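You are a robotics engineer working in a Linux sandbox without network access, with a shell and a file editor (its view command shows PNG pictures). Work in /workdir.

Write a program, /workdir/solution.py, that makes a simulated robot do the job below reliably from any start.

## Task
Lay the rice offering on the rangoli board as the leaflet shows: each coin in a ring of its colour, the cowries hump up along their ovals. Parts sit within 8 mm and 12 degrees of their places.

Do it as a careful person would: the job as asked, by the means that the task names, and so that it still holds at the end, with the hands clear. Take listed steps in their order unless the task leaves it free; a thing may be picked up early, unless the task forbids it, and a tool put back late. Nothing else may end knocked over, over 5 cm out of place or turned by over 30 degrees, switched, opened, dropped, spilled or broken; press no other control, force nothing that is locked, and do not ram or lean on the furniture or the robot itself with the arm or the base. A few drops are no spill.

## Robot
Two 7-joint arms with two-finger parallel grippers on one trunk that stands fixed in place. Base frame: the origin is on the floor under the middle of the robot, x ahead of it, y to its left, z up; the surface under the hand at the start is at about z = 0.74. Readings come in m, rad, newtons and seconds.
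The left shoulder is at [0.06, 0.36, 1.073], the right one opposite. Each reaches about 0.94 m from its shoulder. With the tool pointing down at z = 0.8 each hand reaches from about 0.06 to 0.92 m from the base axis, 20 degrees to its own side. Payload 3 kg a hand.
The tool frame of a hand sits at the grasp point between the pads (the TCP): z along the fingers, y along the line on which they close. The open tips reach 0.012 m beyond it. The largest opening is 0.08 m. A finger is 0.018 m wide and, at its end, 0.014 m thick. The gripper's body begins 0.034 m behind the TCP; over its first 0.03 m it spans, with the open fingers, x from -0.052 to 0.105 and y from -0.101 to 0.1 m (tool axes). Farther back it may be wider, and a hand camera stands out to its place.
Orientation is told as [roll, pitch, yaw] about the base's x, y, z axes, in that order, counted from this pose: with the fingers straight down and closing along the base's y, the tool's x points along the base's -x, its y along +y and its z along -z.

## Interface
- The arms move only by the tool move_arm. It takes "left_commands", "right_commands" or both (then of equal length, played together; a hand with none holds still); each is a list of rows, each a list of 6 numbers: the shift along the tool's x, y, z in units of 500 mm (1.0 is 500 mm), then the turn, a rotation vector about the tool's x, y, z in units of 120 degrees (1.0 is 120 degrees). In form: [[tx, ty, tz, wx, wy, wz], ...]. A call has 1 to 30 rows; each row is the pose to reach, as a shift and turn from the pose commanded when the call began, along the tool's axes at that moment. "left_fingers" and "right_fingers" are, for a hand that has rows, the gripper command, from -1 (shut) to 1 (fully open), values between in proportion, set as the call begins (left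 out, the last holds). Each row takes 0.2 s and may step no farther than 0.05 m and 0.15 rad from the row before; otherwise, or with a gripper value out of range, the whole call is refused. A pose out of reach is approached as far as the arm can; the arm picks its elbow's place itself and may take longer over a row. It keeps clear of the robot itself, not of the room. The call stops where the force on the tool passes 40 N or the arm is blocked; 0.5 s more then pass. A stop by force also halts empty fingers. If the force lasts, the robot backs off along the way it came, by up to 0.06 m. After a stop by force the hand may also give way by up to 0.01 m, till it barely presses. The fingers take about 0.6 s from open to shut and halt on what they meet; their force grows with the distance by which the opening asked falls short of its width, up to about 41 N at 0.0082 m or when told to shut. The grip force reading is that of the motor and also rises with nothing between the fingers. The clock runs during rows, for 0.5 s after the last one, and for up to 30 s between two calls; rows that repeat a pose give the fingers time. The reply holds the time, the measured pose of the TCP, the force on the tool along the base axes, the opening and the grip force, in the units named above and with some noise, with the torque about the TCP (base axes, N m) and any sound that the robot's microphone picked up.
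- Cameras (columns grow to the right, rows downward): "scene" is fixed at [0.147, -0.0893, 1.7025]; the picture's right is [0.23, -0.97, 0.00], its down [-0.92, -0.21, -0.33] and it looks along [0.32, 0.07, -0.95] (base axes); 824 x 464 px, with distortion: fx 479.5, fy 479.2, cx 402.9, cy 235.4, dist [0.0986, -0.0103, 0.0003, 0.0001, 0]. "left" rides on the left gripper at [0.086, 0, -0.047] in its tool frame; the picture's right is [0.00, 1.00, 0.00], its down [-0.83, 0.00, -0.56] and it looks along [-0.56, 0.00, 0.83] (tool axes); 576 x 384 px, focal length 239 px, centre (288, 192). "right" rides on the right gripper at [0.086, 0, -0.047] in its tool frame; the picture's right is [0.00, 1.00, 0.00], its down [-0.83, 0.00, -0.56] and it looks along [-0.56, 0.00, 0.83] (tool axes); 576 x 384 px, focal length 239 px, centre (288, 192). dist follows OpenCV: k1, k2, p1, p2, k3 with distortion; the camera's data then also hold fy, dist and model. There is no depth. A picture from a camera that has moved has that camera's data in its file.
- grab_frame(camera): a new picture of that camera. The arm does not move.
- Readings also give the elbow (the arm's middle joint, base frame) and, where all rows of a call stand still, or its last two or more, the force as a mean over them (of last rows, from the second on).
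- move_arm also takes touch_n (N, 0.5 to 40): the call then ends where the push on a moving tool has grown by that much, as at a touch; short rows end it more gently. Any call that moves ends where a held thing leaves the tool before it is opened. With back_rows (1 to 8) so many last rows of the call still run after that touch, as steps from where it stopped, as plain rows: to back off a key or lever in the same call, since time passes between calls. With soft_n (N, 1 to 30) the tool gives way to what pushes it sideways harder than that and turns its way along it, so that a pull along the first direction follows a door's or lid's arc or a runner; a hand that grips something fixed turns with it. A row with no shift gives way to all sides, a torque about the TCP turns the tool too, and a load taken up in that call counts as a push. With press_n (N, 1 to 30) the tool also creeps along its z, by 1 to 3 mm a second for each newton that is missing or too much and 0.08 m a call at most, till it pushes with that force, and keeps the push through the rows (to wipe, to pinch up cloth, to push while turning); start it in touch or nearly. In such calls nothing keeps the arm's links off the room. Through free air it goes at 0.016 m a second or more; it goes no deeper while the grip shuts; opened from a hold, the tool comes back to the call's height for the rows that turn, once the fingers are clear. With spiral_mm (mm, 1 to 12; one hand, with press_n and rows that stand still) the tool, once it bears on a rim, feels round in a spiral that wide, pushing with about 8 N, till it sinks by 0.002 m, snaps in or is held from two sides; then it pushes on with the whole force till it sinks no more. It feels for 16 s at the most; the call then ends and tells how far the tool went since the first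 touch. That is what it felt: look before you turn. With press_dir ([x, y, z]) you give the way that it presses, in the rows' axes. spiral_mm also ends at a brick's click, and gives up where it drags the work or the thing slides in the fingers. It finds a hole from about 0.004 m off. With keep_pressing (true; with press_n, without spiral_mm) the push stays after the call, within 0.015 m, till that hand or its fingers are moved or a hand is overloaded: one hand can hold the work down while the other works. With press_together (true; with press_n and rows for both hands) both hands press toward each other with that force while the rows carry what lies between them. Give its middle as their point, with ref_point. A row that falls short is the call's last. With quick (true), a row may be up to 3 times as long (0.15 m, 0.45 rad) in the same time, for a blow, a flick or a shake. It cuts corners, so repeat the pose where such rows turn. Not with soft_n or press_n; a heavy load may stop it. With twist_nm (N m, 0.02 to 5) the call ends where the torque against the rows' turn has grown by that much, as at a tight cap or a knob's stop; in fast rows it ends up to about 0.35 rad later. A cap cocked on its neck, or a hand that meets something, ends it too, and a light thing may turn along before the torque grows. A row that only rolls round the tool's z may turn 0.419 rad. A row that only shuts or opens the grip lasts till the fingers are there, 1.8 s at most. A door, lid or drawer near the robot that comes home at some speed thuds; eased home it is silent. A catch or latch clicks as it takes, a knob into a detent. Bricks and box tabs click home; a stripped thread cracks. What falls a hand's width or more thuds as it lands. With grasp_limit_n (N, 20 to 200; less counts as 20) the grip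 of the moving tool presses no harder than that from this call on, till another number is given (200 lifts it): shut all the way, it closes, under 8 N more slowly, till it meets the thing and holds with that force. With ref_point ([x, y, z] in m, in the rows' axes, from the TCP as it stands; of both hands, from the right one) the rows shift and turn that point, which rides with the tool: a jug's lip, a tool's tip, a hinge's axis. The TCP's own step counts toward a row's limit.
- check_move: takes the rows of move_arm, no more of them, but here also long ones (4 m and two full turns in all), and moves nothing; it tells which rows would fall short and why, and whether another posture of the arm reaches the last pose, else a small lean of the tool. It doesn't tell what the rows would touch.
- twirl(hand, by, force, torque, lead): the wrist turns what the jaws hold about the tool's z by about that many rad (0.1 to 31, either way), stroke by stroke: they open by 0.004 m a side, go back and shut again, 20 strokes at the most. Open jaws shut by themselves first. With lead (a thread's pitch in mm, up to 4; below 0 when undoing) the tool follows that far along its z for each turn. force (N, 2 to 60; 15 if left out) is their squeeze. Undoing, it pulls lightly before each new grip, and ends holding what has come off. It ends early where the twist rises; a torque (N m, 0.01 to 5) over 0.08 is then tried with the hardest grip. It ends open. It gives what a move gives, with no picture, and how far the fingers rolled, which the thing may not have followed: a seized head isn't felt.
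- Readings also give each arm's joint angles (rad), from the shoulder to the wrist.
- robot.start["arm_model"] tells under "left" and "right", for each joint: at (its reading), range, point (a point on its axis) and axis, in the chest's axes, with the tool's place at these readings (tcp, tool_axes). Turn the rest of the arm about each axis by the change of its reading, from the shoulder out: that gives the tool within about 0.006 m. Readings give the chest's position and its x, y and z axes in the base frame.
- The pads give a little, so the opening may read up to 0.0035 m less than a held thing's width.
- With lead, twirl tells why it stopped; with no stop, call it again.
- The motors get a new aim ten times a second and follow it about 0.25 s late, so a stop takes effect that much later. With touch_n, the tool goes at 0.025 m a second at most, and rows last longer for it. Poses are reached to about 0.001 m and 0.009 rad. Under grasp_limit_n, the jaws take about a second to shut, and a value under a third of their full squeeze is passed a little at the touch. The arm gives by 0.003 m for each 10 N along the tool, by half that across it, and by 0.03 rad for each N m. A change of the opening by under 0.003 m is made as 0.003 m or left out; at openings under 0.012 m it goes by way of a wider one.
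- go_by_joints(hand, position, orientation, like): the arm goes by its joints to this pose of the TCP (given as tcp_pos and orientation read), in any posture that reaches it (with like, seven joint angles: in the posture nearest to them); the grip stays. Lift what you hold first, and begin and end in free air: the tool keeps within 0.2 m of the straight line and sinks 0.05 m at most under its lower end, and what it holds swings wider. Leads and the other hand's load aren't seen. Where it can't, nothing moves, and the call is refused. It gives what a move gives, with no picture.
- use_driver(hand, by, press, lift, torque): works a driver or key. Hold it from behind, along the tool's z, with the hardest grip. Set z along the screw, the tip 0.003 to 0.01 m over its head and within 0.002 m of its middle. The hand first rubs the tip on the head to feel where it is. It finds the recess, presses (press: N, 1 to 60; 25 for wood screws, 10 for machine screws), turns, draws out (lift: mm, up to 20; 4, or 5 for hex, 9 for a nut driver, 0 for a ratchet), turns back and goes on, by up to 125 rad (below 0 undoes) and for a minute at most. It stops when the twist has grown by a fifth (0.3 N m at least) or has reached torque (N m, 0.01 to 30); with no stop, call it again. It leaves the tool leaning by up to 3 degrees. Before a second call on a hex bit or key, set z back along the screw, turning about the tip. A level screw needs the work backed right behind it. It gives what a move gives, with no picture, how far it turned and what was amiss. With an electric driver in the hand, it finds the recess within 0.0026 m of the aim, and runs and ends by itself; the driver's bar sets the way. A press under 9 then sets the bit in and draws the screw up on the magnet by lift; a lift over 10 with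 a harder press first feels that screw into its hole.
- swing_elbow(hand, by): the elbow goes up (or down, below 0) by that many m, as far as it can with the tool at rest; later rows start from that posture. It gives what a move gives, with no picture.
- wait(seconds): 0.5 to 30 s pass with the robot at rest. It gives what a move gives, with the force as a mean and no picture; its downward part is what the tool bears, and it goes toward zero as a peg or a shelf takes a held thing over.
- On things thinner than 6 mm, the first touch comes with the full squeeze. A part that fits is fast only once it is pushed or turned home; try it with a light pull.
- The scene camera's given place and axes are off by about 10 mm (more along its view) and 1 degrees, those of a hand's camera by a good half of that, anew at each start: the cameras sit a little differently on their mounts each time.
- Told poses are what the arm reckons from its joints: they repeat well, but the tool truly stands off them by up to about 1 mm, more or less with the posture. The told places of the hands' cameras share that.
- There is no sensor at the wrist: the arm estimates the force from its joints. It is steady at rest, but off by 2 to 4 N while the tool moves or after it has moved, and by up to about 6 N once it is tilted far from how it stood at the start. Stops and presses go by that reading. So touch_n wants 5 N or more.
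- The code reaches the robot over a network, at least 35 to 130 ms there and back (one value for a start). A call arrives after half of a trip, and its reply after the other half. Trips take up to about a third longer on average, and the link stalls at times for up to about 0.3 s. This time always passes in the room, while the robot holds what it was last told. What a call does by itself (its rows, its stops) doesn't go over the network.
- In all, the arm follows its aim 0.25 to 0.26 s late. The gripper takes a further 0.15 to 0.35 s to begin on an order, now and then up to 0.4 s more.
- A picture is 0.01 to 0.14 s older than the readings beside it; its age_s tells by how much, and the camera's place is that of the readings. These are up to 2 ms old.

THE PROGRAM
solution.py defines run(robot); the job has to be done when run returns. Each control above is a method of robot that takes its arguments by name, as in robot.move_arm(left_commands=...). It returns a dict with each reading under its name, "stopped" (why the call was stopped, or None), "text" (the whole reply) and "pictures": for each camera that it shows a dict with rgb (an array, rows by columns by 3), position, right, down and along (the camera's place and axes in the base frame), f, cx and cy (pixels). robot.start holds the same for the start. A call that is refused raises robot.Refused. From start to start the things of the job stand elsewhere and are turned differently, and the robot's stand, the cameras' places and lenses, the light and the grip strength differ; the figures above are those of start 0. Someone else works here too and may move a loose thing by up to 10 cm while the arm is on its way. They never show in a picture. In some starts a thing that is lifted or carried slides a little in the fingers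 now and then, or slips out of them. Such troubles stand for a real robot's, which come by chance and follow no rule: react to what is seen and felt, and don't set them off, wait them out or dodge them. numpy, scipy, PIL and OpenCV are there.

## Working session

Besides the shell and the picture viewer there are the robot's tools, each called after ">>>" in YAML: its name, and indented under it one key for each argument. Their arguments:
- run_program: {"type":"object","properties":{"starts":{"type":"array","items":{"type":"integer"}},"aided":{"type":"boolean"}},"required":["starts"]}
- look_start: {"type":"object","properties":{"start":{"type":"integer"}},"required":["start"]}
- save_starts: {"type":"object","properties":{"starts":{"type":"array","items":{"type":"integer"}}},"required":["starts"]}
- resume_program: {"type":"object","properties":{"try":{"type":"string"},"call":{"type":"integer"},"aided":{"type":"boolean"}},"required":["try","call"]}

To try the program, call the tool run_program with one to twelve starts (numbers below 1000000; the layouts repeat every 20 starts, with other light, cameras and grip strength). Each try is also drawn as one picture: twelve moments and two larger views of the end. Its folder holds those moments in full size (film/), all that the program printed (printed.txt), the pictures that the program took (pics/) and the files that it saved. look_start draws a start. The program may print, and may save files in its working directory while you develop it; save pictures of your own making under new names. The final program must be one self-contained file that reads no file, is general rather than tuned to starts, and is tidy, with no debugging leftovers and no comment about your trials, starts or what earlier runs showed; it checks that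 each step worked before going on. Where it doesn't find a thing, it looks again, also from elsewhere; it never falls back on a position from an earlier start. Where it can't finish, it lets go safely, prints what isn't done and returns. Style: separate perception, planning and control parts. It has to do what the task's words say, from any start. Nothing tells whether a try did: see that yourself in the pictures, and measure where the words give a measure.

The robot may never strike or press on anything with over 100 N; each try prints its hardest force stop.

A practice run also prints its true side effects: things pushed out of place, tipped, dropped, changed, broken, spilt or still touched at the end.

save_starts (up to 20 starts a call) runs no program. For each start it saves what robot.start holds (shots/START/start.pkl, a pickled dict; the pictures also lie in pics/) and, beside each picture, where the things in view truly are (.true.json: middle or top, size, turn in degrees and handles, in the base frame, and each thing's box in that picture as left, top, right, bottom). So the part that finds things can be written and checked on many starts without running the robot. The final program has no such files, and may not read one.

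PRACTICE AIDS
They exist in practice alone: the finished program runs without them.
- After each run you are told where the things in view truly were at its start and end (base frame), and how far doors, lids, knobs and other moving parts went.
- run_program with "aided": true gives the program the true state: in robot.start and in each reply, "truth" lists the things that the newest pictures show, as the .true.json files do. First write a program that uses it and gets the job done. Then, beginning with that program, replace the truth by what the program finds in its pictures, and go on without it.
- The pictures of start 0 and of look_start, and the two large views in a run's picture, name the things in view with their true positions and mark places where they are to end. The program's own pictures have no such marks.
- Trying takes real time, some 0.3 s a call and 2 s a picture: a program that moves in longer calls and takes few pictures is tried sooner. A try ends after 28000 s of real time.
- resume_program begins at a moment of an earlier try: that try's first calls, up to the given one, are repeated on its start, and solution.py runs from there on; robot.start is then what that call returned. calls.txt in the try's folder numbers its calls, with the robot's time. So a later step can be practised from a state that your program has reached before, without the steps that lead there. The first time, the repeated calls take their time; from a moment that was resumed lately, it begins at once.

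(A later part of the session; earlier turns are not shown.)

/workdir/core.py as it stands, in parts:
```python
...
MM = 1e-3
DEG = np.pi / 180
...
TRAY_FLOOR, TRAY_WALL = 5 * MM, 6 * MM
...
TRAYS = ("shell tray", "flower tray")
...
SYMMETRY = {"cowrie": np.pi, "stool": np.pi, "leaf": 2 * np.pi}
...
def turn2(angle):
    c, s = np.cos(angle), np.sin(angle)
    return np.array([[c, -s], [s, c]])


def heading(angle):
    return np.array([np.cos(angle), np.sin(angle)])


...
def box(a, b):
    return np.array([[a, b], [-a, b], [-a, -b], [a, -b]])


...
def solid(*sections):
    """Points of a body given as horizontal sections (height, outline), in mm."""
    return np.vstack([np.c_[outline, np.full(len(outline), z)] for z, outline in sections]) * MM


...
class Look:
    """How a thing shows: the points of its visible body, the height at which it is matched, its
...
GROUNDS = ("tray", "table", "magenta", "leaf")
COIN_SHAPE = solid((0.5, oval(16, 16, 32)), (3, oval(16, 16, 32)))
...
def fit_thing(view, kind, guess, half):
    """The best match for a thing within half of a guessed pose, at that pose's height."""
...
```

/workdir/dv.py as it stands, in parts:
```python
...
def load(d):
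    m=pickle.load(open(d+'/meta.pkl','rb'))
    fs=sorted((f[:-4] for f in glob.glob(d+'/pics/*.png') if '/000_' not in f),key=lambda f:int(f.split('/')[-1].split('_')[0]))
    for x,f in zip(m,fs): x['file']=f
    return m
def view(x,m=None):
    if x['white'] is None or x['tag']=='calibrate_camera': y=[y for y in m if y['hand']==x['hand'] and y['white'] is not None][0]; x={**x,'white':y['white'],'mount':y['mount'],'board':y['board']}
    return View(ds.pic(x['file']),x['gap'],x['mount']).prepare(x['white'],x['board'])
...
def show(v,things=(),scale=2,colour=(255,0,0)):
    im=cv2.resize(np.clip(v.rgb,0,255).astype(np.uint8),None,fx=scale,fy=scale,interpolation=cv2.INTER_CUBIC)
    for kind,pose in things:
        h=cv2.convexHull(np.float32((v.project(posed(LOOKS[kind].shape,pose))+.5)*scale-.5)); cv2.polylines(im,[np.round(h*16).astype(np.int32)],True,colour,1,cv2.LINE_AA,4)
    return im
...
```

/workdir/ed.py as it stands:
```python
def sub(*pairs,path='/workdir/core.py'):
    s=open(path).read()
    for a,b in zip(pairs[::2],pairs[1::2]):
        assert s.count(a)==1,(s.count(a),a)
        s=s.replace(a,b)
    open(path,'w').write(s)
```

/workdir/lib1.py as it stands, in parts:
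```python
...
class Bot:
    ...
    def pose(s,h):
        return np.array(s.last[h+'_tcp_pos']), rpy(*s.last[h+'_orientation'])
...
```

View /workdir/start0/pics/000_scene.png

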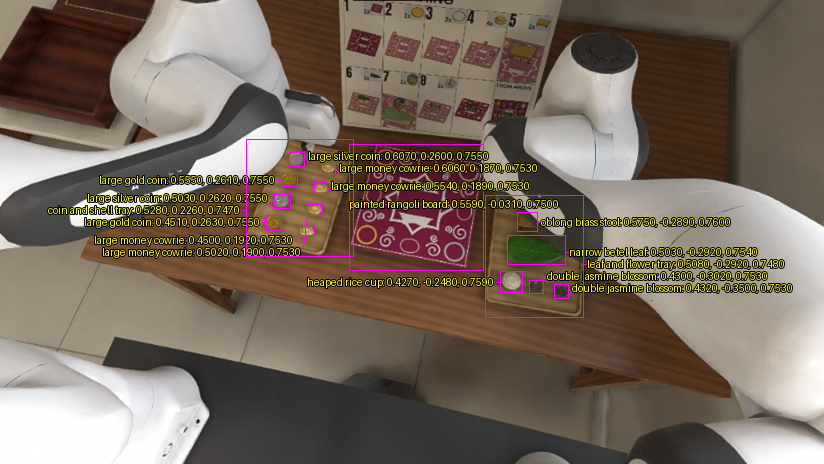

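```bash
cd /workdir && cat runs/020_start65/log.txt | cut -c1-260 | head -60; echo ......; cat runs/020_start67/log.txt | cut -c1-330 | sed -n '1,8p;70,140p'
```

```text
  19      stop : the force on the tool changed by as much z760.2 F [0.6, -0.5, 2.1]
  20      stop : the force on the tool changed by as much z760.3 F [1.2, -0.3, 2.2]
  50  SURVEY #27 flower(575.4 -302.2 740.3 84)1.27| err -2.6 -0.2 z740 dyaw -0; cup(506.7 -245.9 745.3 84)1.46| err 0.7 0.1 z745; blosso(496.1 -346.9 745.3 84)1.06| err 2.1 0.1 z745; blosso(501.3 -298.8 745.3 84)1.03| err 1.3 0.2 z745; blosso(341.2 -249.1 740.
  50 CAL right (482.8 -48.8 760.3 -88) | err 0.8 0.2 z740 dyaw -0 [-3. -0.  4.]
  71  SURVEY #36 shell (562.4 231.6 740.3 90)1.30| err -2.6 1.6 z740 dyaw -0; flower(575.4 -302.2 740.3 84)1.27| err -2.6 -0.2 z740 dyaw -0; silver(538.5 268.0 754.3 90)1.34| err -0.5 2.0 z754; silver(642.3 268.0 754.3 90)1.30| err -0.7 2.0 z754; gold c(589.3 
  71 CAL left (481.4 -47.2 760.3 -88) | err -0.6 1.8 z740 dyaw -0 [-0.  1.  1.]
  71 == far gold coin (572.0 49.2 760.3 -88)
  77    fit inspect #38 gold coin (590.6 268.3 754.3 90) 1.36 | err -0.4 2.3 z754
  78    fit inspect #40 gold coin (590.4 268.4 754.3 90) 1.30 | err -0.6 2.4 z754
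  78    tri z 753.7 mismatch 0.2
  78   inspect True (590.5 268.3 754.3 90) | err -0.5 2.3 z754
  78   plan left (590.5 268.3 752.8 -45) (572.0 49.2 760.7 2) open 46 cost 1.4 
  86   pick True (590.5 268.2 752.5 -45) gap 30.8 19.0N
  90    board share 0.99 shift 1.2
  90   carry True (571.9 49.6 790.3 1) gap 30.8 18.4N
  95   put (571.6 48.6 761.0 2) gap 40.8
  98    fit check #52 gold coin (573.7 49.9 760.3 137) 1.02 | err 0.7 1.9 z760
  98   accept [1.8 0. ]
  98 == near gold coin (384.9 43.5 760.3 -88)
 100    fit inspect #54 gold coin (486.8 267.8 754.3 90) 1.37 | err -0.2 1.8 z754
 102    fit inspect #56 gold coin (486.6 267.6 754.3 90) 1.30 | err -0.4 1.6 z754
 102    tri z 754.3 mismatch 0.3
 102   inspect True (486.7 267.8 754.3 90) | err -0.3 1.8 z754
 102   plan left (486.7 267.8 752.8 0) (384.9 43.5 760.7 2) open 46 cost 0.5 
 109   pick True (486.9 267.7 752.9 -0) gap 30.7 19.5N
 113    board share 0.82 shift 1.2
 113   carry True (384.2 43.5 780.1 2) gap 30.7 19.2N
 117   put (386.0 43.1 761.1 2) gap 40.7
 119    fit check #68 gold coin (386.2 44.4 760.3 92) 1.04 | err 1.2 2.4 z760
 119   accept [1.5 0. ]
 119 == far silver coin (577.8 -137.9 760.3 -88)
 122    fit inspect #70 silver coin (537.8 268.4 754.3 90) 1.50 | err -1.2 2.4 z754
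 124    fit inspect #72 silver coin (538.3 268.6 754.3 90) 1.40 | err -0.7 2.6 z754
 124    tri z 754.9 mismatch 0.2
 124   inspect True (538.1 268.4 754.3 90) | err -0.9 2.4 z754
 124   plan left (538.1 268.4 752.8 45) (577.8 -137.9 760.7 2) open 46 cost 1.5 
 130   pick True (537.9 268.6 753.5 45) gap 30.8 18.0N
 135    board share 0.84 shift 0.4
 135   carry True (578.3 -137.0 781.4 2) gap 30.8 18.2N
 139   put (577.6 -137.4 760.7 1) gap 40.8
 142    fit check #84 silver coin (576.8 -136.2 760.3 47) 0.97 | err -0.2 1.8 z760
 142   accept [1.9 0. ]
 142 == near silver coin (390.7 -143.6 760.3 -88)
 149    fit inspect #87 silver coin (642.8 268.4 754.3 90) 1.39 | err -0.2 2.4 z754
 150    fit inspect #89 silver coin (641.7 268.2 754.3 90) 1.33 | err -1.3 2.2 z754
 150    tri z 751.7 mismatch 0.7
 150   inspect True (642.3 268.3 754.3 90) | err -0.7 2.3 z754
 150   plan left (642.3 268.3 752.8 -30 lean-12) (390.7 -143.6 762.7 -28 lean-12) open 46 cost 5.0 
 160   pick True (642.7 268.9 752.5 -30 lean-12) gap 30.5 18.3N
 166    board share 0.78 shift 1.0
 166   carry True (391.9 -143.7 791.1 -28 lean-12) gap 30.5 18.6N
 171   put (391.0 -144.1 762.0 -28 lean-12) gap 40.5
 174    fit check #101 silver coin (392.4 -143.9 760.3 92) 1.05 | err 1.4 1.1 z760
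 174   accept [1.7 0. ]
 174 == far cowrie (580.9 -44.1 760.3 -88)
 178    fit inspect #104 cowrie (590.8 196.8 745.3 270) 1.14 | err -0.2 1.8 z745 dyaw 0
 180    fit inspect #106 cowrie (591.1 196.8 745.3 270) 1.11 | err 0.1 1.8 z745 dyaw 0
 180    tri z 746.1 mismatch 0.0
 180   inspect True (591.0 196.8 745.3 270) | err -0.0 1.8 z745 dyaw 0
 180   plan left (591.0 196.8 746.8 0) (580.9 -44.1 761.8 2) open 45 cost 6.7 
......
  17      stop : the force on the tool passed its limit a z760.6 F [-1.7, 0.5, 1.2]
  19      stop : the force on the tool changed by as much z760.7 F [-1.2, 0.9, 0.6]
  33  SURVEY #17 flower(485.0 -292.0 740.7 86)1.25| err -3.0 -2.0 z740 dyaw 0; cup(412.0 -238.9 745.7 86)1.28| err -1.0 -1.9 z745; leaf(481.8 -290.3 757.7 266)1.22| err -2.2 -0.3 z750 dyaw -0; stool(552.9 -296.5 745.7 86)1.05| err -3.1 -1.5 z745 dyaw -0; blosso(404.8 -340.3 745.7 86)0.98| err -1.2 -1.3 z745; blosso(408.5 -292.2 
  33 CAL right (495.2 -33.2 760.7 -93) | err -0.8 -2.2 z740 dyaw 0 [-2. -6. 13.]
  56  SURVEY #26 shell (447.3 226.4 740.7 100)1.29| err 0.3 -0.6 z740 dyaw 0; flower(485.0 -292.0 740.7 86)1.25| err -3.0 -2.0 z740 dyaw 0; silver(415.7 257.3 754.7 100)1.43| err 0.7 0.3 z754; silver(518.1 276.0 754.7 100)1.42| err 1.1 -0.0 z754; gold c(467.4 266.9 754.7 100)1.20| err 1.4 -0.1 z754; gold c(365.3 248.2 754.7 100)
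  56 CAL left (496.4 -31.1 760.7 -93) | err 0.4 -0.1 z740 dyaw 0 [ 7. 12.  5.]
  56 == far gold coin (594.1 58.3 760.7 -93)
  64    fit inspect #28 gold coin (467.1 267.0 754.7 100) 1.42 | err 1.1 -0.0 z754
 181    tri z 746.0 mismatch 0.1
 181   inspect True (428.5 186.0 745.7 100) | err 0.5 -0.0 z745 dyaw 0
 181   plan left (428.5 186.0 747.2 -80) (492.0 -130.6 762.2 -3) open 36 cost 5.0 
 188   pick True (429.1 185.7 747.5 -80) gap 21.1 17.9N
 193    board share 0.66 shift 0.4
 193   carry True (491.4 -130.8 783.1 -3) gap 21.1 17.3N
 197   put (492.4 -130.2 762.4 -2) gap 31.1
 200    fit check #122 cowrie (492.1 -129.7 760.7 181) 1.13 | err 0.1 0.3 z760 dyaw 3
 200   accept [0.8 3.5]
 200 == cowrie on the gold side (500.8 68.4 760.7 -3)
 204    fit inspect #124 cowrie (479.6 195.9 745.7 280) 1.15 | err 0.6 -0.1 z745 dyaw 0
 205    fit inspect #126 cowrie (479.7 196.0 745.7 280) 0.97 | err 0.7 0.0 z745 dyaw -0
 205    tri z 745.6 mismatch 0.1
 205   inspect True (479.6 196.0 745.7 280) | err 0.6 -0.0 z745 dyaw -0
 205   plan left (479.6 196.0 747.2 -80) (500.8 68.4 762.2 -3) open 36 cost 1.9 
 213   pick True (479.5 195.9 747.0 -80) gap 21.1 17.1N
 217    board share 0.76 shift 1.0
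 217   carry True (500.4 68.1 780.4 -3) gap 21.1 17.2N
 222   put (501.0 68.2 761.3 -2) gap 31.1
 224    fit check #138 cowrie (501.5 68.4 760.7 357) 1.19 | err 0.5 0.4 z760 dyaw -1
 224   accept [0.6 0.8]
 224 == near cowrie (396.9 -26.6 760.7 -93)
 229    fit inspect #140 cowrie (377.2 178.2 745.7 280) 1.19 | err 0.2 0.2 z745 dyaw -0
 232    fit inspect #142 cowrie (394.4 195.0 745.7 266) 0.18 UNSEEN | err -58.6 -24.0 z745 dyaw -18
 232   inspect False (377.2 178.2 745.7 280) | err -75.8 -40.8 z745 dyaw -4
 238  SURVEY #145 shell (447.3 226.4 740.7 100)1.29| err 0.3 -0.6 z740 dyaw 0; flower(485.0 -292.0 740.7 86)1.25| err -3.0 -2.0 z740 dyaw 0; cowrie(453.0 218.8 745.7 285)1.01| err -0.0 -0.2 z745 dyaw 1; blosso(240.9 183.5 740.7 0)0.46| err -168.1 474.5 z745; cup(412.0 -238.9 745.7 86)1.28| err -1.0 -1.9 z745; leaf(481.8 -290.3 7
 246    fit inspect #147 cowrie (452.5 219.8 745.7 285) 1.13 | err -0.5 0.8 z745 dyaw 1
 248    fit inspect #149 cowrie (452.7 220.1 745.7 284) 1.00 | err -0.3 1.1 z745 dyaw 0
 248    tri z 746.0 mismatch 0.2
 248   inspect True (452.6 220.0 745.7 284) | err -0.4 1.0 z745 dyaw 0
 248   plan left (452.6 220.0 747.2 104) (396.9 -26.6 762.2 87) open 36 cost 1.6 
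 255   pick True (452.9 220.3 747.5 104) gap 21.0 19.6N
 259    board share 0.70 shift 1.1
 259   carry True (395.7 -26.6 783.1 87) gap 18.2 19.3N
 262      stop : the force on the tool changed by as much z770.6 F [-1.9, -0.5, 2.9]
 263      stop : the force on the tool changed by as much z770.2 F [-2.1, -0.6, 2.5]
 264   put (395.9 -26.7 770.2 87) gap 31.2
 267    fit check #162 cowrie (393.9 -25.7 760.7 274) 1.21 | err -0.1 0.3 z760 dyaw 1
 267   REJECT [3.2 6.1]
 268    fit inspect #164 cowrie (393.9 -25.4 760.7 274) 1.24 | err -0.1 0.6 z760 dyaw 1
 270    fit inspect #166 cowrie (394.0 -25.6 760.7 273) 1.26 | err 0.0 0.4 z760 dyaw 0
 270    tri z 760.5 mismatch 0.1
 270   inspect True (394.0 -25.5 760.7 274) | err -0.0 0.5 z760 dyaw 1
 270   REJECT [3.1 6.1]
 270   plan left (394.0 -25.5 762.2 94) (396.9 -26.6 762.2 87) open 36 cost 1.4 
 277   pick True (393.6 -25.3 762.8 94) gap 21.1 17.1N
 279    board share 0.71 shift 1.3
 279   carry True (396.5 -26.5 780.9 88) gap 21.1 16.9N
 283   put (397.5 -26.7 761.8 87) gap 31.1
 286    fit check #178 cowrie (397.8 -27.4 760.7 266) 1.17 | err 0.8 -0.4 z760 dyaw -0
 286   accept [1.2 1.9]
 286 == stool (496.4 -31.1 760.7 -93)
 294    fit inspect #181 stool (554.6 -297.0 745.7 86) 1.38 | err -1.4 -2.0 z745 dyaw -0
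 295    fit inspect #183 stool (554.6 -297.5 745.7 86) 1.27 | err -1.4 -2.5 z745 dyaw 0
 295    tri z 744.9 mismatch 0.0
 295   inspect True (554.6 -297.3 745.7 86) | err -1.4 -2.3 z745 dyaw 0
 295   plan right (554.6 -297.3 762.7 86) (496.4 -31.1 777.7 87) open 70 cost 1.3 
 302   pick True (554.6 -296.8 762.5 86) gap 55.8 19.4N
 305      stop : the held thing left the tool; the comman z813.0 F [-1.5, 0.1, -0.1]
 305   carry LOST (517.3 -127.5 813.0 87) gap 36.2 0.0N
 311  SURVEY #192 flower(487.7 -249.9 740.7 87)0.65| err -0.3 40.1 z740 dyaw 1; shell (447.3 226.4 740.7 100)1.29; stool(533.9 -201.4 745.7 85)1.13| err 2.9 -4.4 z744 dyaw -4 TILT 11; blosso(407.9 -291.4 745.7 87)1.12| err -1.1 -0.4 z745; blosso(404.2 -342.7 740.7 0)0.97| err -1.8 -3.7 z745; leaf(521.7 -267.4 757.7 183)0.92| err
 318    fit inspect #194 stool (532.3 -200.9 745.7 86) 0.81 | err 1.3 -3.9 z744 dyaw -3 TILT 11
 320    fit inspect #196 stool (533.0 -202.8 745.7 85) 0.74 | err 2.0 -5.8 z744 dyaw -4 TILT 11
 320    tri z 743.0 mismatch 0.9
 320   inspect True (534.4 -199.9 740.7 85) | err 3.4 -2.9 z744 dyaw -4 TILT 11
 320   plan right (534.4 -199.9 757.7 85) (496.4 -31.1 777.7 87) open 70 cost 1.3 
 326   pick True (534.0 -199.4 758.1 85) gap 54.4 17.7N
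 330    board share 0.55 shift 1.9
 330   carry True (496.5 -30.9 813.1 87) gap 54.4 17.8N
 337   put (496.1 -31.1 778.1 87) gap 65.4
 339    fit check #209 stool (495.7 -31.5 760.7 89) 1.26 | err -0.3 -2.5 z760 dyaw 0
```

```bash
cd /workdir && cat runs/020_start67/log.txt | sed -n '130,200p' | cut -c1-700; ls runs/020_start67; cat runs/020_start67/calls.txt | sed -n 1,12p | cut -c1-300
```

```text
 311  SURVEY #192 flower(487.7 -249.9 740.7 87)0.65| err -0.3 40.1 z740 dyaw 1; shell (447.3 226.4 740.7 100)1.29; stool(533.9 -201.4 745.7 85)1.13| err 2.9 -4.4 z744 dyaw -4 TILT 11; blosso(407.9 -291.4 745.7 87)1.12| err -1.1 -0.4 z745; blosso(404.2 -342.7 740.7 0)0.97| err -1.8 -3.7 z745; leaf(521.7 -267.4 757.7 183)0.92| err -7.3 2.6 z740 dyaw 3; cup(410.0 -240.8 745.7 87)0.78| err -3.0 -3.8 z745; blosso(240.9 183.5 740.7 0)0.46| err -168.1 474.5 z745;
 318    fit inspect #194 stool (532.3 -200.9 745.7 86) 0.81 | err 1.3 -3.9 z744 dyaw -3 TILT 11
 320    fit inspect #196 stool (533.0 -202.8 745.7 85) 0.74 | err 2.0 -5.8 z744 dyaw -4 TILT 11
 320    tri z 743.0 mismatch 0.9
 320   inspect True (534.4 -199.9 740.7 85) | err 3.4 -2.9 z744 dyaw -4 TILT 11
 320   plan right (534.4 -199.9 757.7 85) (496.4 -31.1 777.7 87) open 70 cost 1.3 
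 326   pick True (534.0 -199.4 758.1 85) gap 54.4 17.7N
 330    board share 0.55 shift 1.9
 330   carry True (496.5 -30.9 813.1 87) gap 54.4 17.8N
 337   put (496.1 -31.1 778.1 87) gap 65.4
 339    fit check #209 stool (495.7 -31.5 760.7 89) 1.26 | err -0.3 -2.5 z760 dyaw 0
 339   accept [0.9 1.7]
 339 == leaf (496.2 -36.1 790.7 -93)
 343    fit inspect #211 leaf (528.2 -271.9 757.7 180) 1.07 | err -0.8 -1.9 z740 dyaw -0
 344    fit inspect #213 leaf (528.3 -272.0 757.7 179) 0.97 | err -0.7 -2.0 z740 dyaw -1
 344    tri z 757.8 mismatch 0.2
 344   inspect True (528.3 -271.9 757.7 179) | err -0.7 -1.9 z740 dyaw -1
 344   plan right (548.3 -272.1 754.2 -1) (497.1 -16.1 791.1 87) open 73 cost 2.1 
 354   pick FAILED (548.5 -272.8 754.3 -1) gap 72.6 0.1N
 357  SURVEY #221 flower(486.5 -290.9 740.7 86)1.19| err -1.5 -0.9 z740 dyaw -0; shell (447.3 226.4 740.7 100)1.29| err 0.3 -0.6 z740 dyaw 0; cup(412.2 -238.1 745.7 86)1.32| err -0.8 -1.1 z745; leaf(519.7 -289.1 757.7 166)1.21| err -4.3 -1.1 z740 dyaw 0; blosso(404.8 -339.3 745.7 86)1.14| err -1.2 -1.3 z745; blosso(408.6 -291.6 745.7 86)1.05| err -1.4 -0.6 z745; blosso(240.9 183.5 740.7 0)0.46| err -169.1 474.5 z745;
 362    fit inspect #223 leaf (522.8 -289.4 757.7 166) 1.07 | err -1.2 -1.4 z740 dyaw 0
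 363    fit inspect #225 leaf (523.5 -288.8 757.7 167) 0.98 | err -0.5 -0.8 z740 dyaw 1
 363    tri z 760.0 mismatch 0.6
 363   inspect True (523.1 -289.1 757.7 167) | err -0.9 -1.1 z740 dyaw 1
 363   plan right (542.6 -293.7 754.2 -13) (497.1 -16.1 791.1 87) open 73 cost 2.3 
 373   pick FAILED (543.4 -293.9 754.6 -13) gap 73.0 0.0N
 376  SURVEY #233 flower(486.5 -290.9 740.7 86)1.19| err -1.5 -1.9 z740 dyaw -0; shell (447.3 226.4 740.7 100)1.29| err 0.3 -0.6 z740 dyaw 0; cup(412.6 -237.7 745.7 86)1.36| err -1.4 -1.7 z745; leaf(526.8 -259.5 745.7 176)1.25| err -0.2 -0.5 z740 dyaw -2; blosso(405.6 -338.9 745.7 86)1.13| err -1.4 -0.9 z745; blosso(408.6 -290.6 745.7 86)1.04| err -1.4 -0.6 z745; blosso(240.9 183.5 740.7 0)0.46| err -169.1 473.5 z745;
 381    fit inspect #235 leaf (527.6 -260.0 745.7 177) 1.31 | err 0.6 -1.0 z740 dyaw -1
 382    fit inspect #237 leaf (526.7 -260.5 745.7 177) 1.11 | err -0.3 -1.5 z740 dyaw -1
 382    tri z 742.7 mismatch 0.5
 382   inspect True (531.9 -258.5 740.7 177) | err 4.9 0.5 z740 dyaw -1
 382   plan right (551.8 -259.5 737.2 -3) (497.1 -16.1 791.1 87) open 73 cost 123.1 
 389      stop : the force on the tool changed by as much z746.2 F [-1.4, -1.1, 1.5]
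 390      stop : the force on the tool changed by as much z746.1 F [0.1, 0.0, 0.6]
 390   pick FAILED (552.0 -259.7 746.1 -3) gap 73.1 0.0N
 393  SURVEY #244 flower(486.5 -290.9 740.7 86)1.19| err -1.5 -1.9 z740 dyaw -0; shell (447.3 226.4 740.7 100)1.29| err 0.3 -0.6 z740 dyaw 0; cup(412.6 -237.2 745.7 86)1.32| err -1.4 -1.2 z745; leaf(526.7 -260.2 745.7 177)1.23| err -0.3 -1.2 z740 dyaw 0; blosso(405.9 -338.8 745.7 86)1.09| err -1.1 -0.8 z745; blosso(408.5 -291.0 745.7 86)1.07| err -1.5 -1.0 z745; blosso(240.9 183.5 740.7 0)0.46| err -169.1 473.5 z745;
 397    fit inspect #246 leaf (527.2 -259.9 745.7 177) 1.30 | err 0.2 -0.9 z740 dyaw -0
 399    fit inspect #248 leaf (528.1 -260.3 745.7 176) 1.11 | err 1.1 -1.3 z740 dyaw -1
 399    tri z 747.8 mismatch 0.4
 399   inspect True (527.7 -260.1 745.7 176) | err 0.7 -1.1 z740 dyaw -1
 399   plan right (559.6 -262.1 742.2 -4) (497.6 -4.1 791.1 87) open 73 cost 120.1 
 406      stop : the force on the tool changed by as much z745.6 F [-0.8, 0.8, 1.0]
 407      stop : the force on the tool changed by as much z745.5 F [-0.8, 0.9, 0.9]
 407   pick FAILED (559.6 -262.1 745.5 -4) gap 73.0 0.1N
 410  SURVEY #255 flower(486.5 -290.9 740.7 86)1.19| err -1.5 -1.9 z740 dyaw -0; shell (447.3 226.4 740.7 100)1.29| err 0.3 -0.6 z740 dyaw 0; cup(412.5 -237.3 745.7 86)1.33| err -1.5 -1.3 z745; leaf(526.8 -260.1 745.7 177)1.20| err -0.2 -1.1 z740 dyaw -0; blosso(405.1 -338.9 745.7 86)1.10| err -1.9 -0.9 z745; blosso(408.2 -291.1 745.7 86)1.09| err -1.8 -1.1 z745; blosso(240.9 183.5 740.7 0)0.46| err -169.1 473.5 z745;
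 414    fit inspect #257 leaf (527.2 -260.2 745.7 177) 1.30 | err 0.2 -1.2 z740 dyaw 0
 416    fit inspect #259 leaf (527.8 -260.4 745.7 176) 1.12 | err 0.8 -1.4 z740 dyaw -1
 416    tri z 747.1 mismatch 0.3
 416   inspect True (527.4 -260.2 745.7 176) | err 0.4 -1.2 z740 dyaw -1
 416   plan right (537.4 -260.9 742.2 -4) (496.6 -26.1 791.1 87) open 73 cost 122.1 
 423      stop : the force on the tool changed by as much z745.7 F [-1.1, 0.2, 0.1]
 424      stop : the force on the tool changed by as much z745.7 F [-1.1, 0.0, 0.2]
 424   pick FAILED (537.1 -260.6 745.7 -3) gap 73.0 0.1N
 427  SURVEY #266 flower(486.5 -290.9 740.7 86)1.19| err -1.5 -1.9 z740 dyaw -0; shell (447.3 226.4 740.7 100)1.29| err 0.3 -0.6 z740 dyaw 0; cup(412.5 -237.2 745.7 86)1.32| err -1.5 -1.2 z745; leaf(526.5 -260.3 745.7 177)1.28| err -0.5 -1.3 z740 dyaw -0; blosso(405.4 -338.8 745.7 86)1.03| err -1.6 -0.8 z745; blosso(408.5 -290.6 745.7 86)0.97| err -1.5 -0.6 z745; blosso(240.9 183.5 740.7 0)0.46| err -169.1 473.5 z745;
 431    fit inspect #268 leaf (527.6 -260.2 745.7 177) 1.30 | err 0.6 -1.2 z740 dyaw -0
 432    fit inspect #270 leaf (526.3 -260.4 745.7 176) 1.12 | err -0.7 -1.4 z740 dyaw -1
 432    tri z 741.1 mismatch 0.3
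 432   inspect True (531.6 -258.4 740.7 177) | err 4.6 0.6 z740 dyaw -0
 432   plan right (551.5 -259.5 737.2 -3) (497.1 -16.1 791.1 87) open 73 cost 135.1 
 439      stop : the force on the tool changed by as much z745.9 F [-0.8, 0.2, 0.9]
 441      stop : the force on the tool changed by as much z745.9 F [-1.0, 0.3, 0.9]
 441   pick FAILED (551.6 -259.3 745.9 -3) gap 73.1 0.3N
 444  SURVEY #277 flower(486.5 -290.9 740.7 86)1.19| err -1.5 -1.9 z740 dyaw -0; shell (447.3 226.4 740.7 100)1.29| err 0.3 -0.6 z740 dyaw 0; cup(412.4 -237.1 745.7 86)1.33| err -1.6 -1.1 z745; leaf(526.6 -260.1 745.7 177)1.22| err -0.4 -1.1 z740 dyaw -0; blosso(405.8 -338.5 745.7 86)1.11| err -1.2 -0.5 z745; blosso(408.7 -290.7 745.7 86)1.10| err -1.3 -0.7 z745; blosso(240.9 183.5 740.7 0)0.46| err -169.1 473.5 z745;
 448    fit inspect #279 leaf (527.8 -260.2 745.7 177) 1.31 | err 0.8 -1.2 z740 dyaw -0
 449    fit inspect #281 leaf (528.0 -260.5 745.7 176) 1.13 | err 1.0 -1.5 z740 dyaw -1
 449    tri z 746.2 mismatch 0.3
 449   inspect True (527.7 -260.3 745.7 176) | err 0.7 -1.3 z740 dyaw -1
 449   plan right (559.6 -262.4 742.2 -4) (497.6 -4.1 791.1 87) open 73 cost 132.1 
 456      stop : the force on the tool changed by as much z745.6 F [-1.0, -0.9, 0.0]
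 457      stop : the force on the tool changed by as much z745.6 F [-1.0, -0.3, 0.0]
 457   pick FAILED (559.9 -262.8 745.6 -4) gap 73.4 0.1N
calls.txt
film
film.png
log.txt
meta.pkl
pics
printed.txt
solution.py
1 2.4 s move_arm
2 4.6 s move_arm
3 4.6 s grab_frame
4 6.9 s move_arm
5 11.9 s move_arm
6 16.9 s move_arm
7 17.9 s move_arm
8 19.3 s move_arm
9 20.7 s move_arm
10 22.2 s move_arm
11 22.3 s grab_frame
12 25.7 s move_arm
```

```bash
cd /workdir && ls shots/0 shots/0/pics; python - <<'E'
import json,glob,numpy as np
for s in range(20):
    T={}
    for f in glob.glob(f'/workdir/shots/{s}/pics/*.true.json')+glob.glob(f'/workdir/shots/{s}/*.true.json'):
        j=json.load(open(f)); j=j['things'] if isinstance(j,dict) else j
        for t in j: T[t['name']]=t
    o=[]
    for k,t in T.items():
        if any(w in k for w in('board','tray','leaflet')): o.append('%s(%.0f %.0f %.0f)'%(k.split()[-1][:7]+k[0],t['centre'][0]*1e3,t['centre'][1]*1e3,t['yaw']))
    print(s,*sorted(o))
print(json.dumps([t for k,t in T.items() if 'leaflet' in k or 'board' in k]))
E
```

```text
shots/0:
pics
start.pkl

shots/0/pics:
000_left.json
000_left.png
000_left.true.json
000_right.json
000_right.png
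000_right.true.json
000_scene.json
000_scene.png
000_scene.true.json
0 boardp(559 -31 -90) trayc(528 226 -91) trayl(508 -292 -87)
1 boardp(541 -25 -100) trayc(532 232 -90) trayl(495 -300 -90)
2 boardp(509 1 -89) leafletr(755 -34 -90) trayl(473 -268 -103)
3 boardp(502 69 -95) trayc(465 330 -90) trayl(456 -188 -95)
4 boardp(536 19 -86) trayc(490 276 -90) trayl(535 -257 -85)
5 boardp(580 -34 -88) trayc(565 230 -90) trayl(578 -302 -96)
6 boardp(649 7 -90) trayc(613 277 -80) trayl(627 -245 -84)
7 boardp(496 -31 -93) trayc(447 227 -80) trayl(488 -290 -94)
8 boardp(646 25 -86) trayc(613 279 -84) trayl(607 -256 -79)
9 boardp(492 -21 -88) leafletr(772 9 -83) trayc(489 239 -75)
10 boardp(505 25 -87) trayc(446 282 -90) trayl(472 -260 -91)
11 boardp(500 -20 -85) trayc(470 229 -92) trayl(470 -303 -82)
12 boardp(493 -76 -94) trayc(465 180 -90) trayl(490 -353 -79)
13 boardp(584 -20 -97) trayc(574 233 -87) trayl(556 -306 -80)
14 boardp(482 19 -92) trayc(478 278 -86) trayl(456 -242 -83)
15 boardp(535 -80 -96) trayc(487 178 -93) trayl(525 -347 -98)
16 boardp(487 -27 -89) leafletr(769 -11 -84) trayl(468 -280 -88)
17 boardp(503 -20 -86) leafletr(769 -14 -93) trayl(462 -299 -88)
18 boardp(575 -11 -91) trayc(545 231 -87) trayl(558 -305 -104)
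19 boardp(486 -111 -91) trayc(447 129 -92) trayl(470 -381 -103)
[{"name": "painted rangoli board", "centre": [0.486, -0.111, 0.75], "size": [0.25, 0.25, 0.02], "yaw": -91.0, "tilt": 0, "foot_top_z": [0.74, 0.76], "box": [0, 0, 190, 139]}]
```

```bash
cd /workdir
cat > t12.py <<'E'
from dv import *
ims=[]
for s in (61,63,65,68,69,72):
    m=load('runs/020_start%d'%s); x=[x for x in m if x['tag']=='calibrate_camera' and x['hand']=='right'][-4]
    v=view(x,m); ims.append(show(v,scale=1))
    L=[t for t in x['truth'] if t['kind']=='leaflet']; print(s,L and (L[0]['centre'],L[0]['size'],L[0]['yaw'],L[0]['tilt']),[t['centre'] for t in x['truth'] if t['kind']=='board'])
cv2.imwrite('v/a.png',np.vstack([np.hstack(ims[:3]),np.hstack(ims[3:])])[...,::-1])
E
python t12.py
```

```text
61 ([0.831, -0.015, 0.873], [0.42, 0.193, 0.265], -90.0, 0) [[0.541, -0.025, 0.75]]
63 ([0.758, 0.061, 0.873], [0.42, 0.193, 0.265], -92.0, 0) [[0.502, 0.069, 0.75]]
65 [] [[0.482, -0.049, 0.75]]
68 ([0.934, 0.044, 0.873], [0.42, 0.193, 0.265], -101.0, 0) [[0.646, 0.025, 0.75]]
69 ([0.772, 0.009, 0.873], [0.42, 0.193, 0.265], -83.0, 0) [[0.492, -0.021, 0.75]]
72 ([0.763, -0.093, 0.873], [0.42, 0.193, 0.265], -94.0, 0) [[0.493, -0.076, 0.75]]
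```

View /workdir/v/a.png

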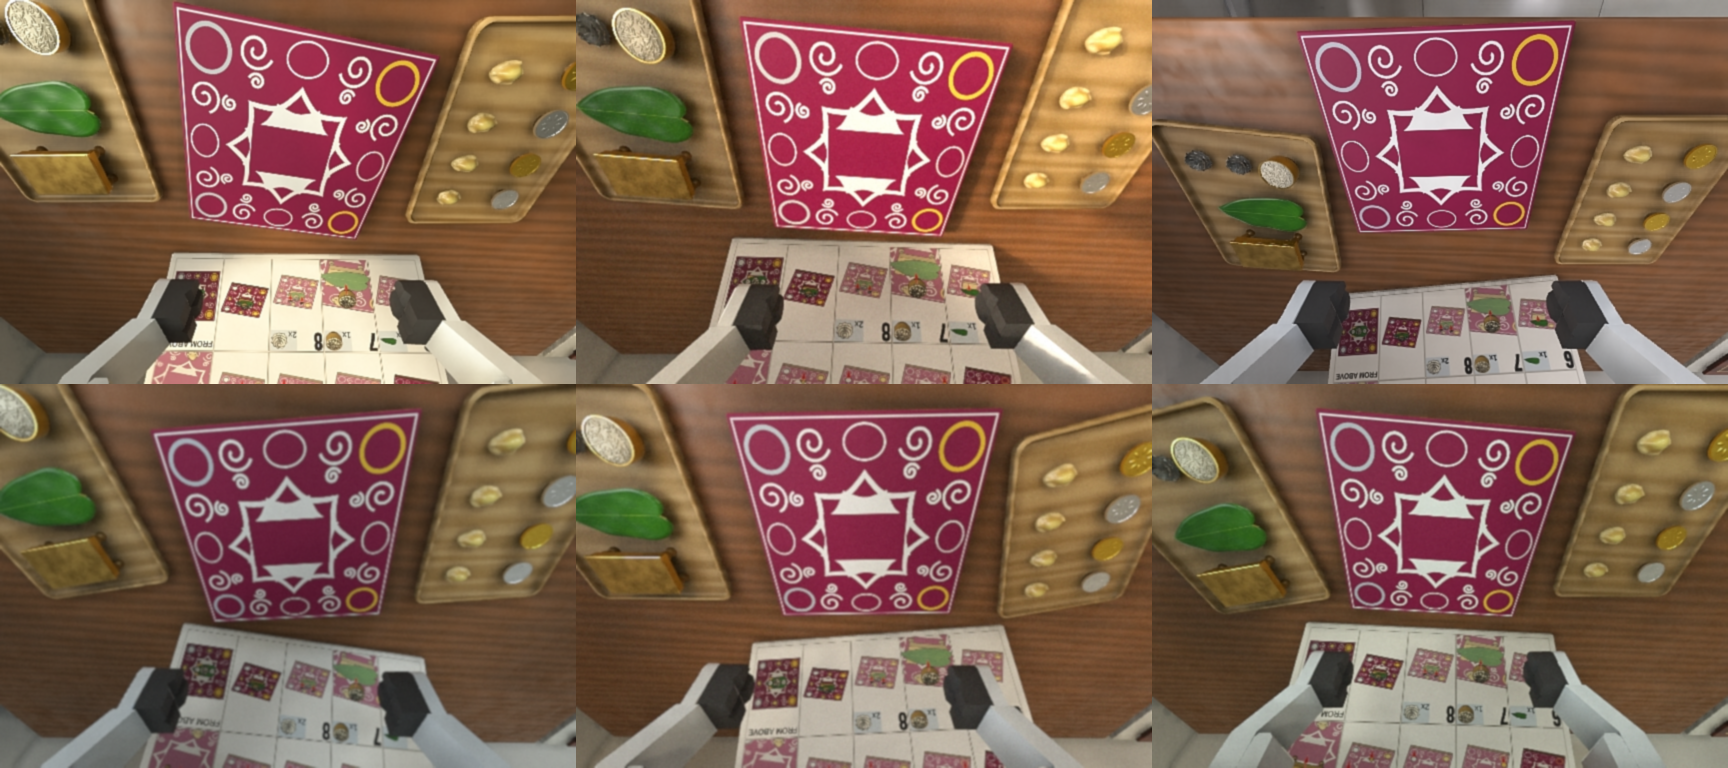

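```bash
cd /workdir && cp core.py v/core_020.py && cat > e1.py <<'E'
from ed import sub
sub(
# ---- sizes, looks
'''    "shell tray": (84, 124, 11, 14), "flower tray": (93.3, 123.3, 11, 17)}.items()}
''','''    "shell tray": (84, 124, 11, 14), "flower tray": (93.3, 123.3, 11, 17), "leaflet": (97, 210, 0, 265)}.items()}
''',
'''TRAY_FLOOR, TRAY_WALL = 5 * MM, 6 * MM
''','''TRAY_FLOOR, TRAY_WALL = 5 * MM, 6 * MM
LEAFLET_BEHIND, LEAFLET_LEAN = 148 * MM, 30 * DEG   # least room from the board's middle to its foot; its lean
''',
'''    "rice": ((0.03, 0.11, -0.2), (0.06, 0.07, 0.35)),
''','''    "rice": ((0.03, 0.11, -0.2), (0.06, 0.07, 0.35)),
    "paper": ((0.03, 0.08, -0.3), (0.07, 0.08, 0.5)),
''',
'''Look(COIN_SHAPE, 2 * MM, ("silver",), GROUNDS + ("petal", "shell"), 0.6)''','''Look(COIN_SHAPE, 2 * MM, ("silver", "petal"), GROUNDS + ("shell",), 0.6)''',
'''                       ("tray", "shell", "gold", "silver"), ("table", "magenta"), 0.6),''','''                       ("tray", "shell", "gold", "silver"), ("table", "magenta"), 0.9),''',
'''                        ("tray", "shell", "brass", "leaf"), ("table", "magenta"), 0.6),
''','''                        ("tray", "shell", "brass", "leaf"), ("table", "magenta"), 0.9),
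    "leaflet": Look(solid((0, box(0, 210)), (26, box(0, 210) + [15, 0])), 0.0, ("paper",), GROUNDS, 0.4),
''',
'''    return {"cowrie": 2 * np.pi, **dict.fromkeys(TRAYS, np.pi)}.get(kind, SYMMETRY.get(kind, 0))''',
'''    return {"cowrie": 2 * np.pi, "leaflet": 2 * np.pi, **dict.fromkeys(TRAYS, np.pi)}.get(kind, SYMMETRY.get(kind, 0))''',
)
E
python e1.py && cat > t12.py <<'E'
from dv import *
import time
for d in sorted(glob.glob('runs/020_*')+glob.glob('runs/019_*')):
    m=load(d); L=[t for x in m for t in x['truth'] if t['kind']=='leaflet']
    o=d[-2:]
    for h in('right','left'):
        x=[x for x in m if x['tag']=='calibrate_camera' and x['hand']==h][-4]
        v=view(x,m); b=[y for y in m if y['white'] is not None][0]['board']; t0=time.time()
        f=fit_thing(v,'leaflet',np.r_[b[0]+.2,b[1],.74,0],.13)
        if L:
            yaw=(L[0]['yaw']+90)*DEG; foot=np.array(L[0]['centre'][:2])-.0965*heading(yaw)
            o+=' | %.2f err %s %.1fdeg behind %.0f (%.1fs)'%(f.score,np.round((f.pose[:2]-foot)@turn2(yaw)*1e3),(f.pose[3]-yaw)/DEG,(f.pose[0]-b[0])*1e3,time.time()-t0)
        else: o+=' %.2f %s'%(f.score,f.pose.round(3))
    print(o)
E
python t12.py
```

```text
60 | 0.54 err [2. 4.] -0.0deg behind 182 (1.1s) | 0.57 err [2. 3.] -0.4deg behind 183 (1.0s)
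66 | 0.64 err [ 1. -3.] 0.4deg behind 191 (1.0s) | 0.66 err [ 4. -4.] 0.6deg behind 193 (1.0s)
61 | 0.63 err [ 1. -2.] -0.2deg behind 195 (1.0s) | 0.49 err [  2. -62.] -0.4deg behind 195 (1.1s)
62 | 0.64 err [ 0. -5.] 0.0deg behind 148 (1.1s) | 0.61 err [2. 2.] 0.5deg behind 150 (1.1s)
63 | 0.67 err [1. 4.] -0.8deg behind 161 (1.0s) | 0.60 err [ 1. -0.] -0.2deg behind 160 (1.0s)
64 | 0.59 err [3. 4.] -0.0deg behind 182 (1.0s) | 0.50 err [ 3. 83.] -0.1deg behind 171 (1.1s)
65 | 0.50 err [ 3. 38.] -0.4deg behind 278 (1.1s) | 0.44 err [ -1. -16.] -0.2deg behind 283 (1.0s)
67 | 0.61 err [-0. -3.] 0.0deg behind 180 (1.0s) | 0.57 err [  3. -52.] 0.0deg behind 180 (1.0s)
68 | 0.58 err [-1. -2.] 0.2deg behind 192 (1.0s) | 0.61 err [ 0. -3.] -0.0deg behind 193 (1.0s)
69 | 0.66 err [3. 3.] -0.0deg behind 187 (1.1s) | 0.55 err [0. 2.] -0.1deg behind 185 (1.0s)
70 | 0.68 err [ 2. -2.] 0.0deg behind 189 (1.0s) | 0.64 err [ 2. -2.] 0.0deg behind 189 (1.0s)
71 | 0.58 err [1. 5.] -0.6deg behind 186 (1.0s) | 0.54 err [ 2. 45.] -0.0deg behind 185 (1.0s)
72 | 0.67 err [-0. -3.] 0.0deg behind 173 (1.0s) | 0.63 err [ 3. -3.] 1.0deg behind 176 (1.0s)
73 | 0.60 err [ 1. -3.] -0.1deg behind 202 (1.0s) | 0.57 err [-0. -1.] -0.6deg behind 201 (1.0s)
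```

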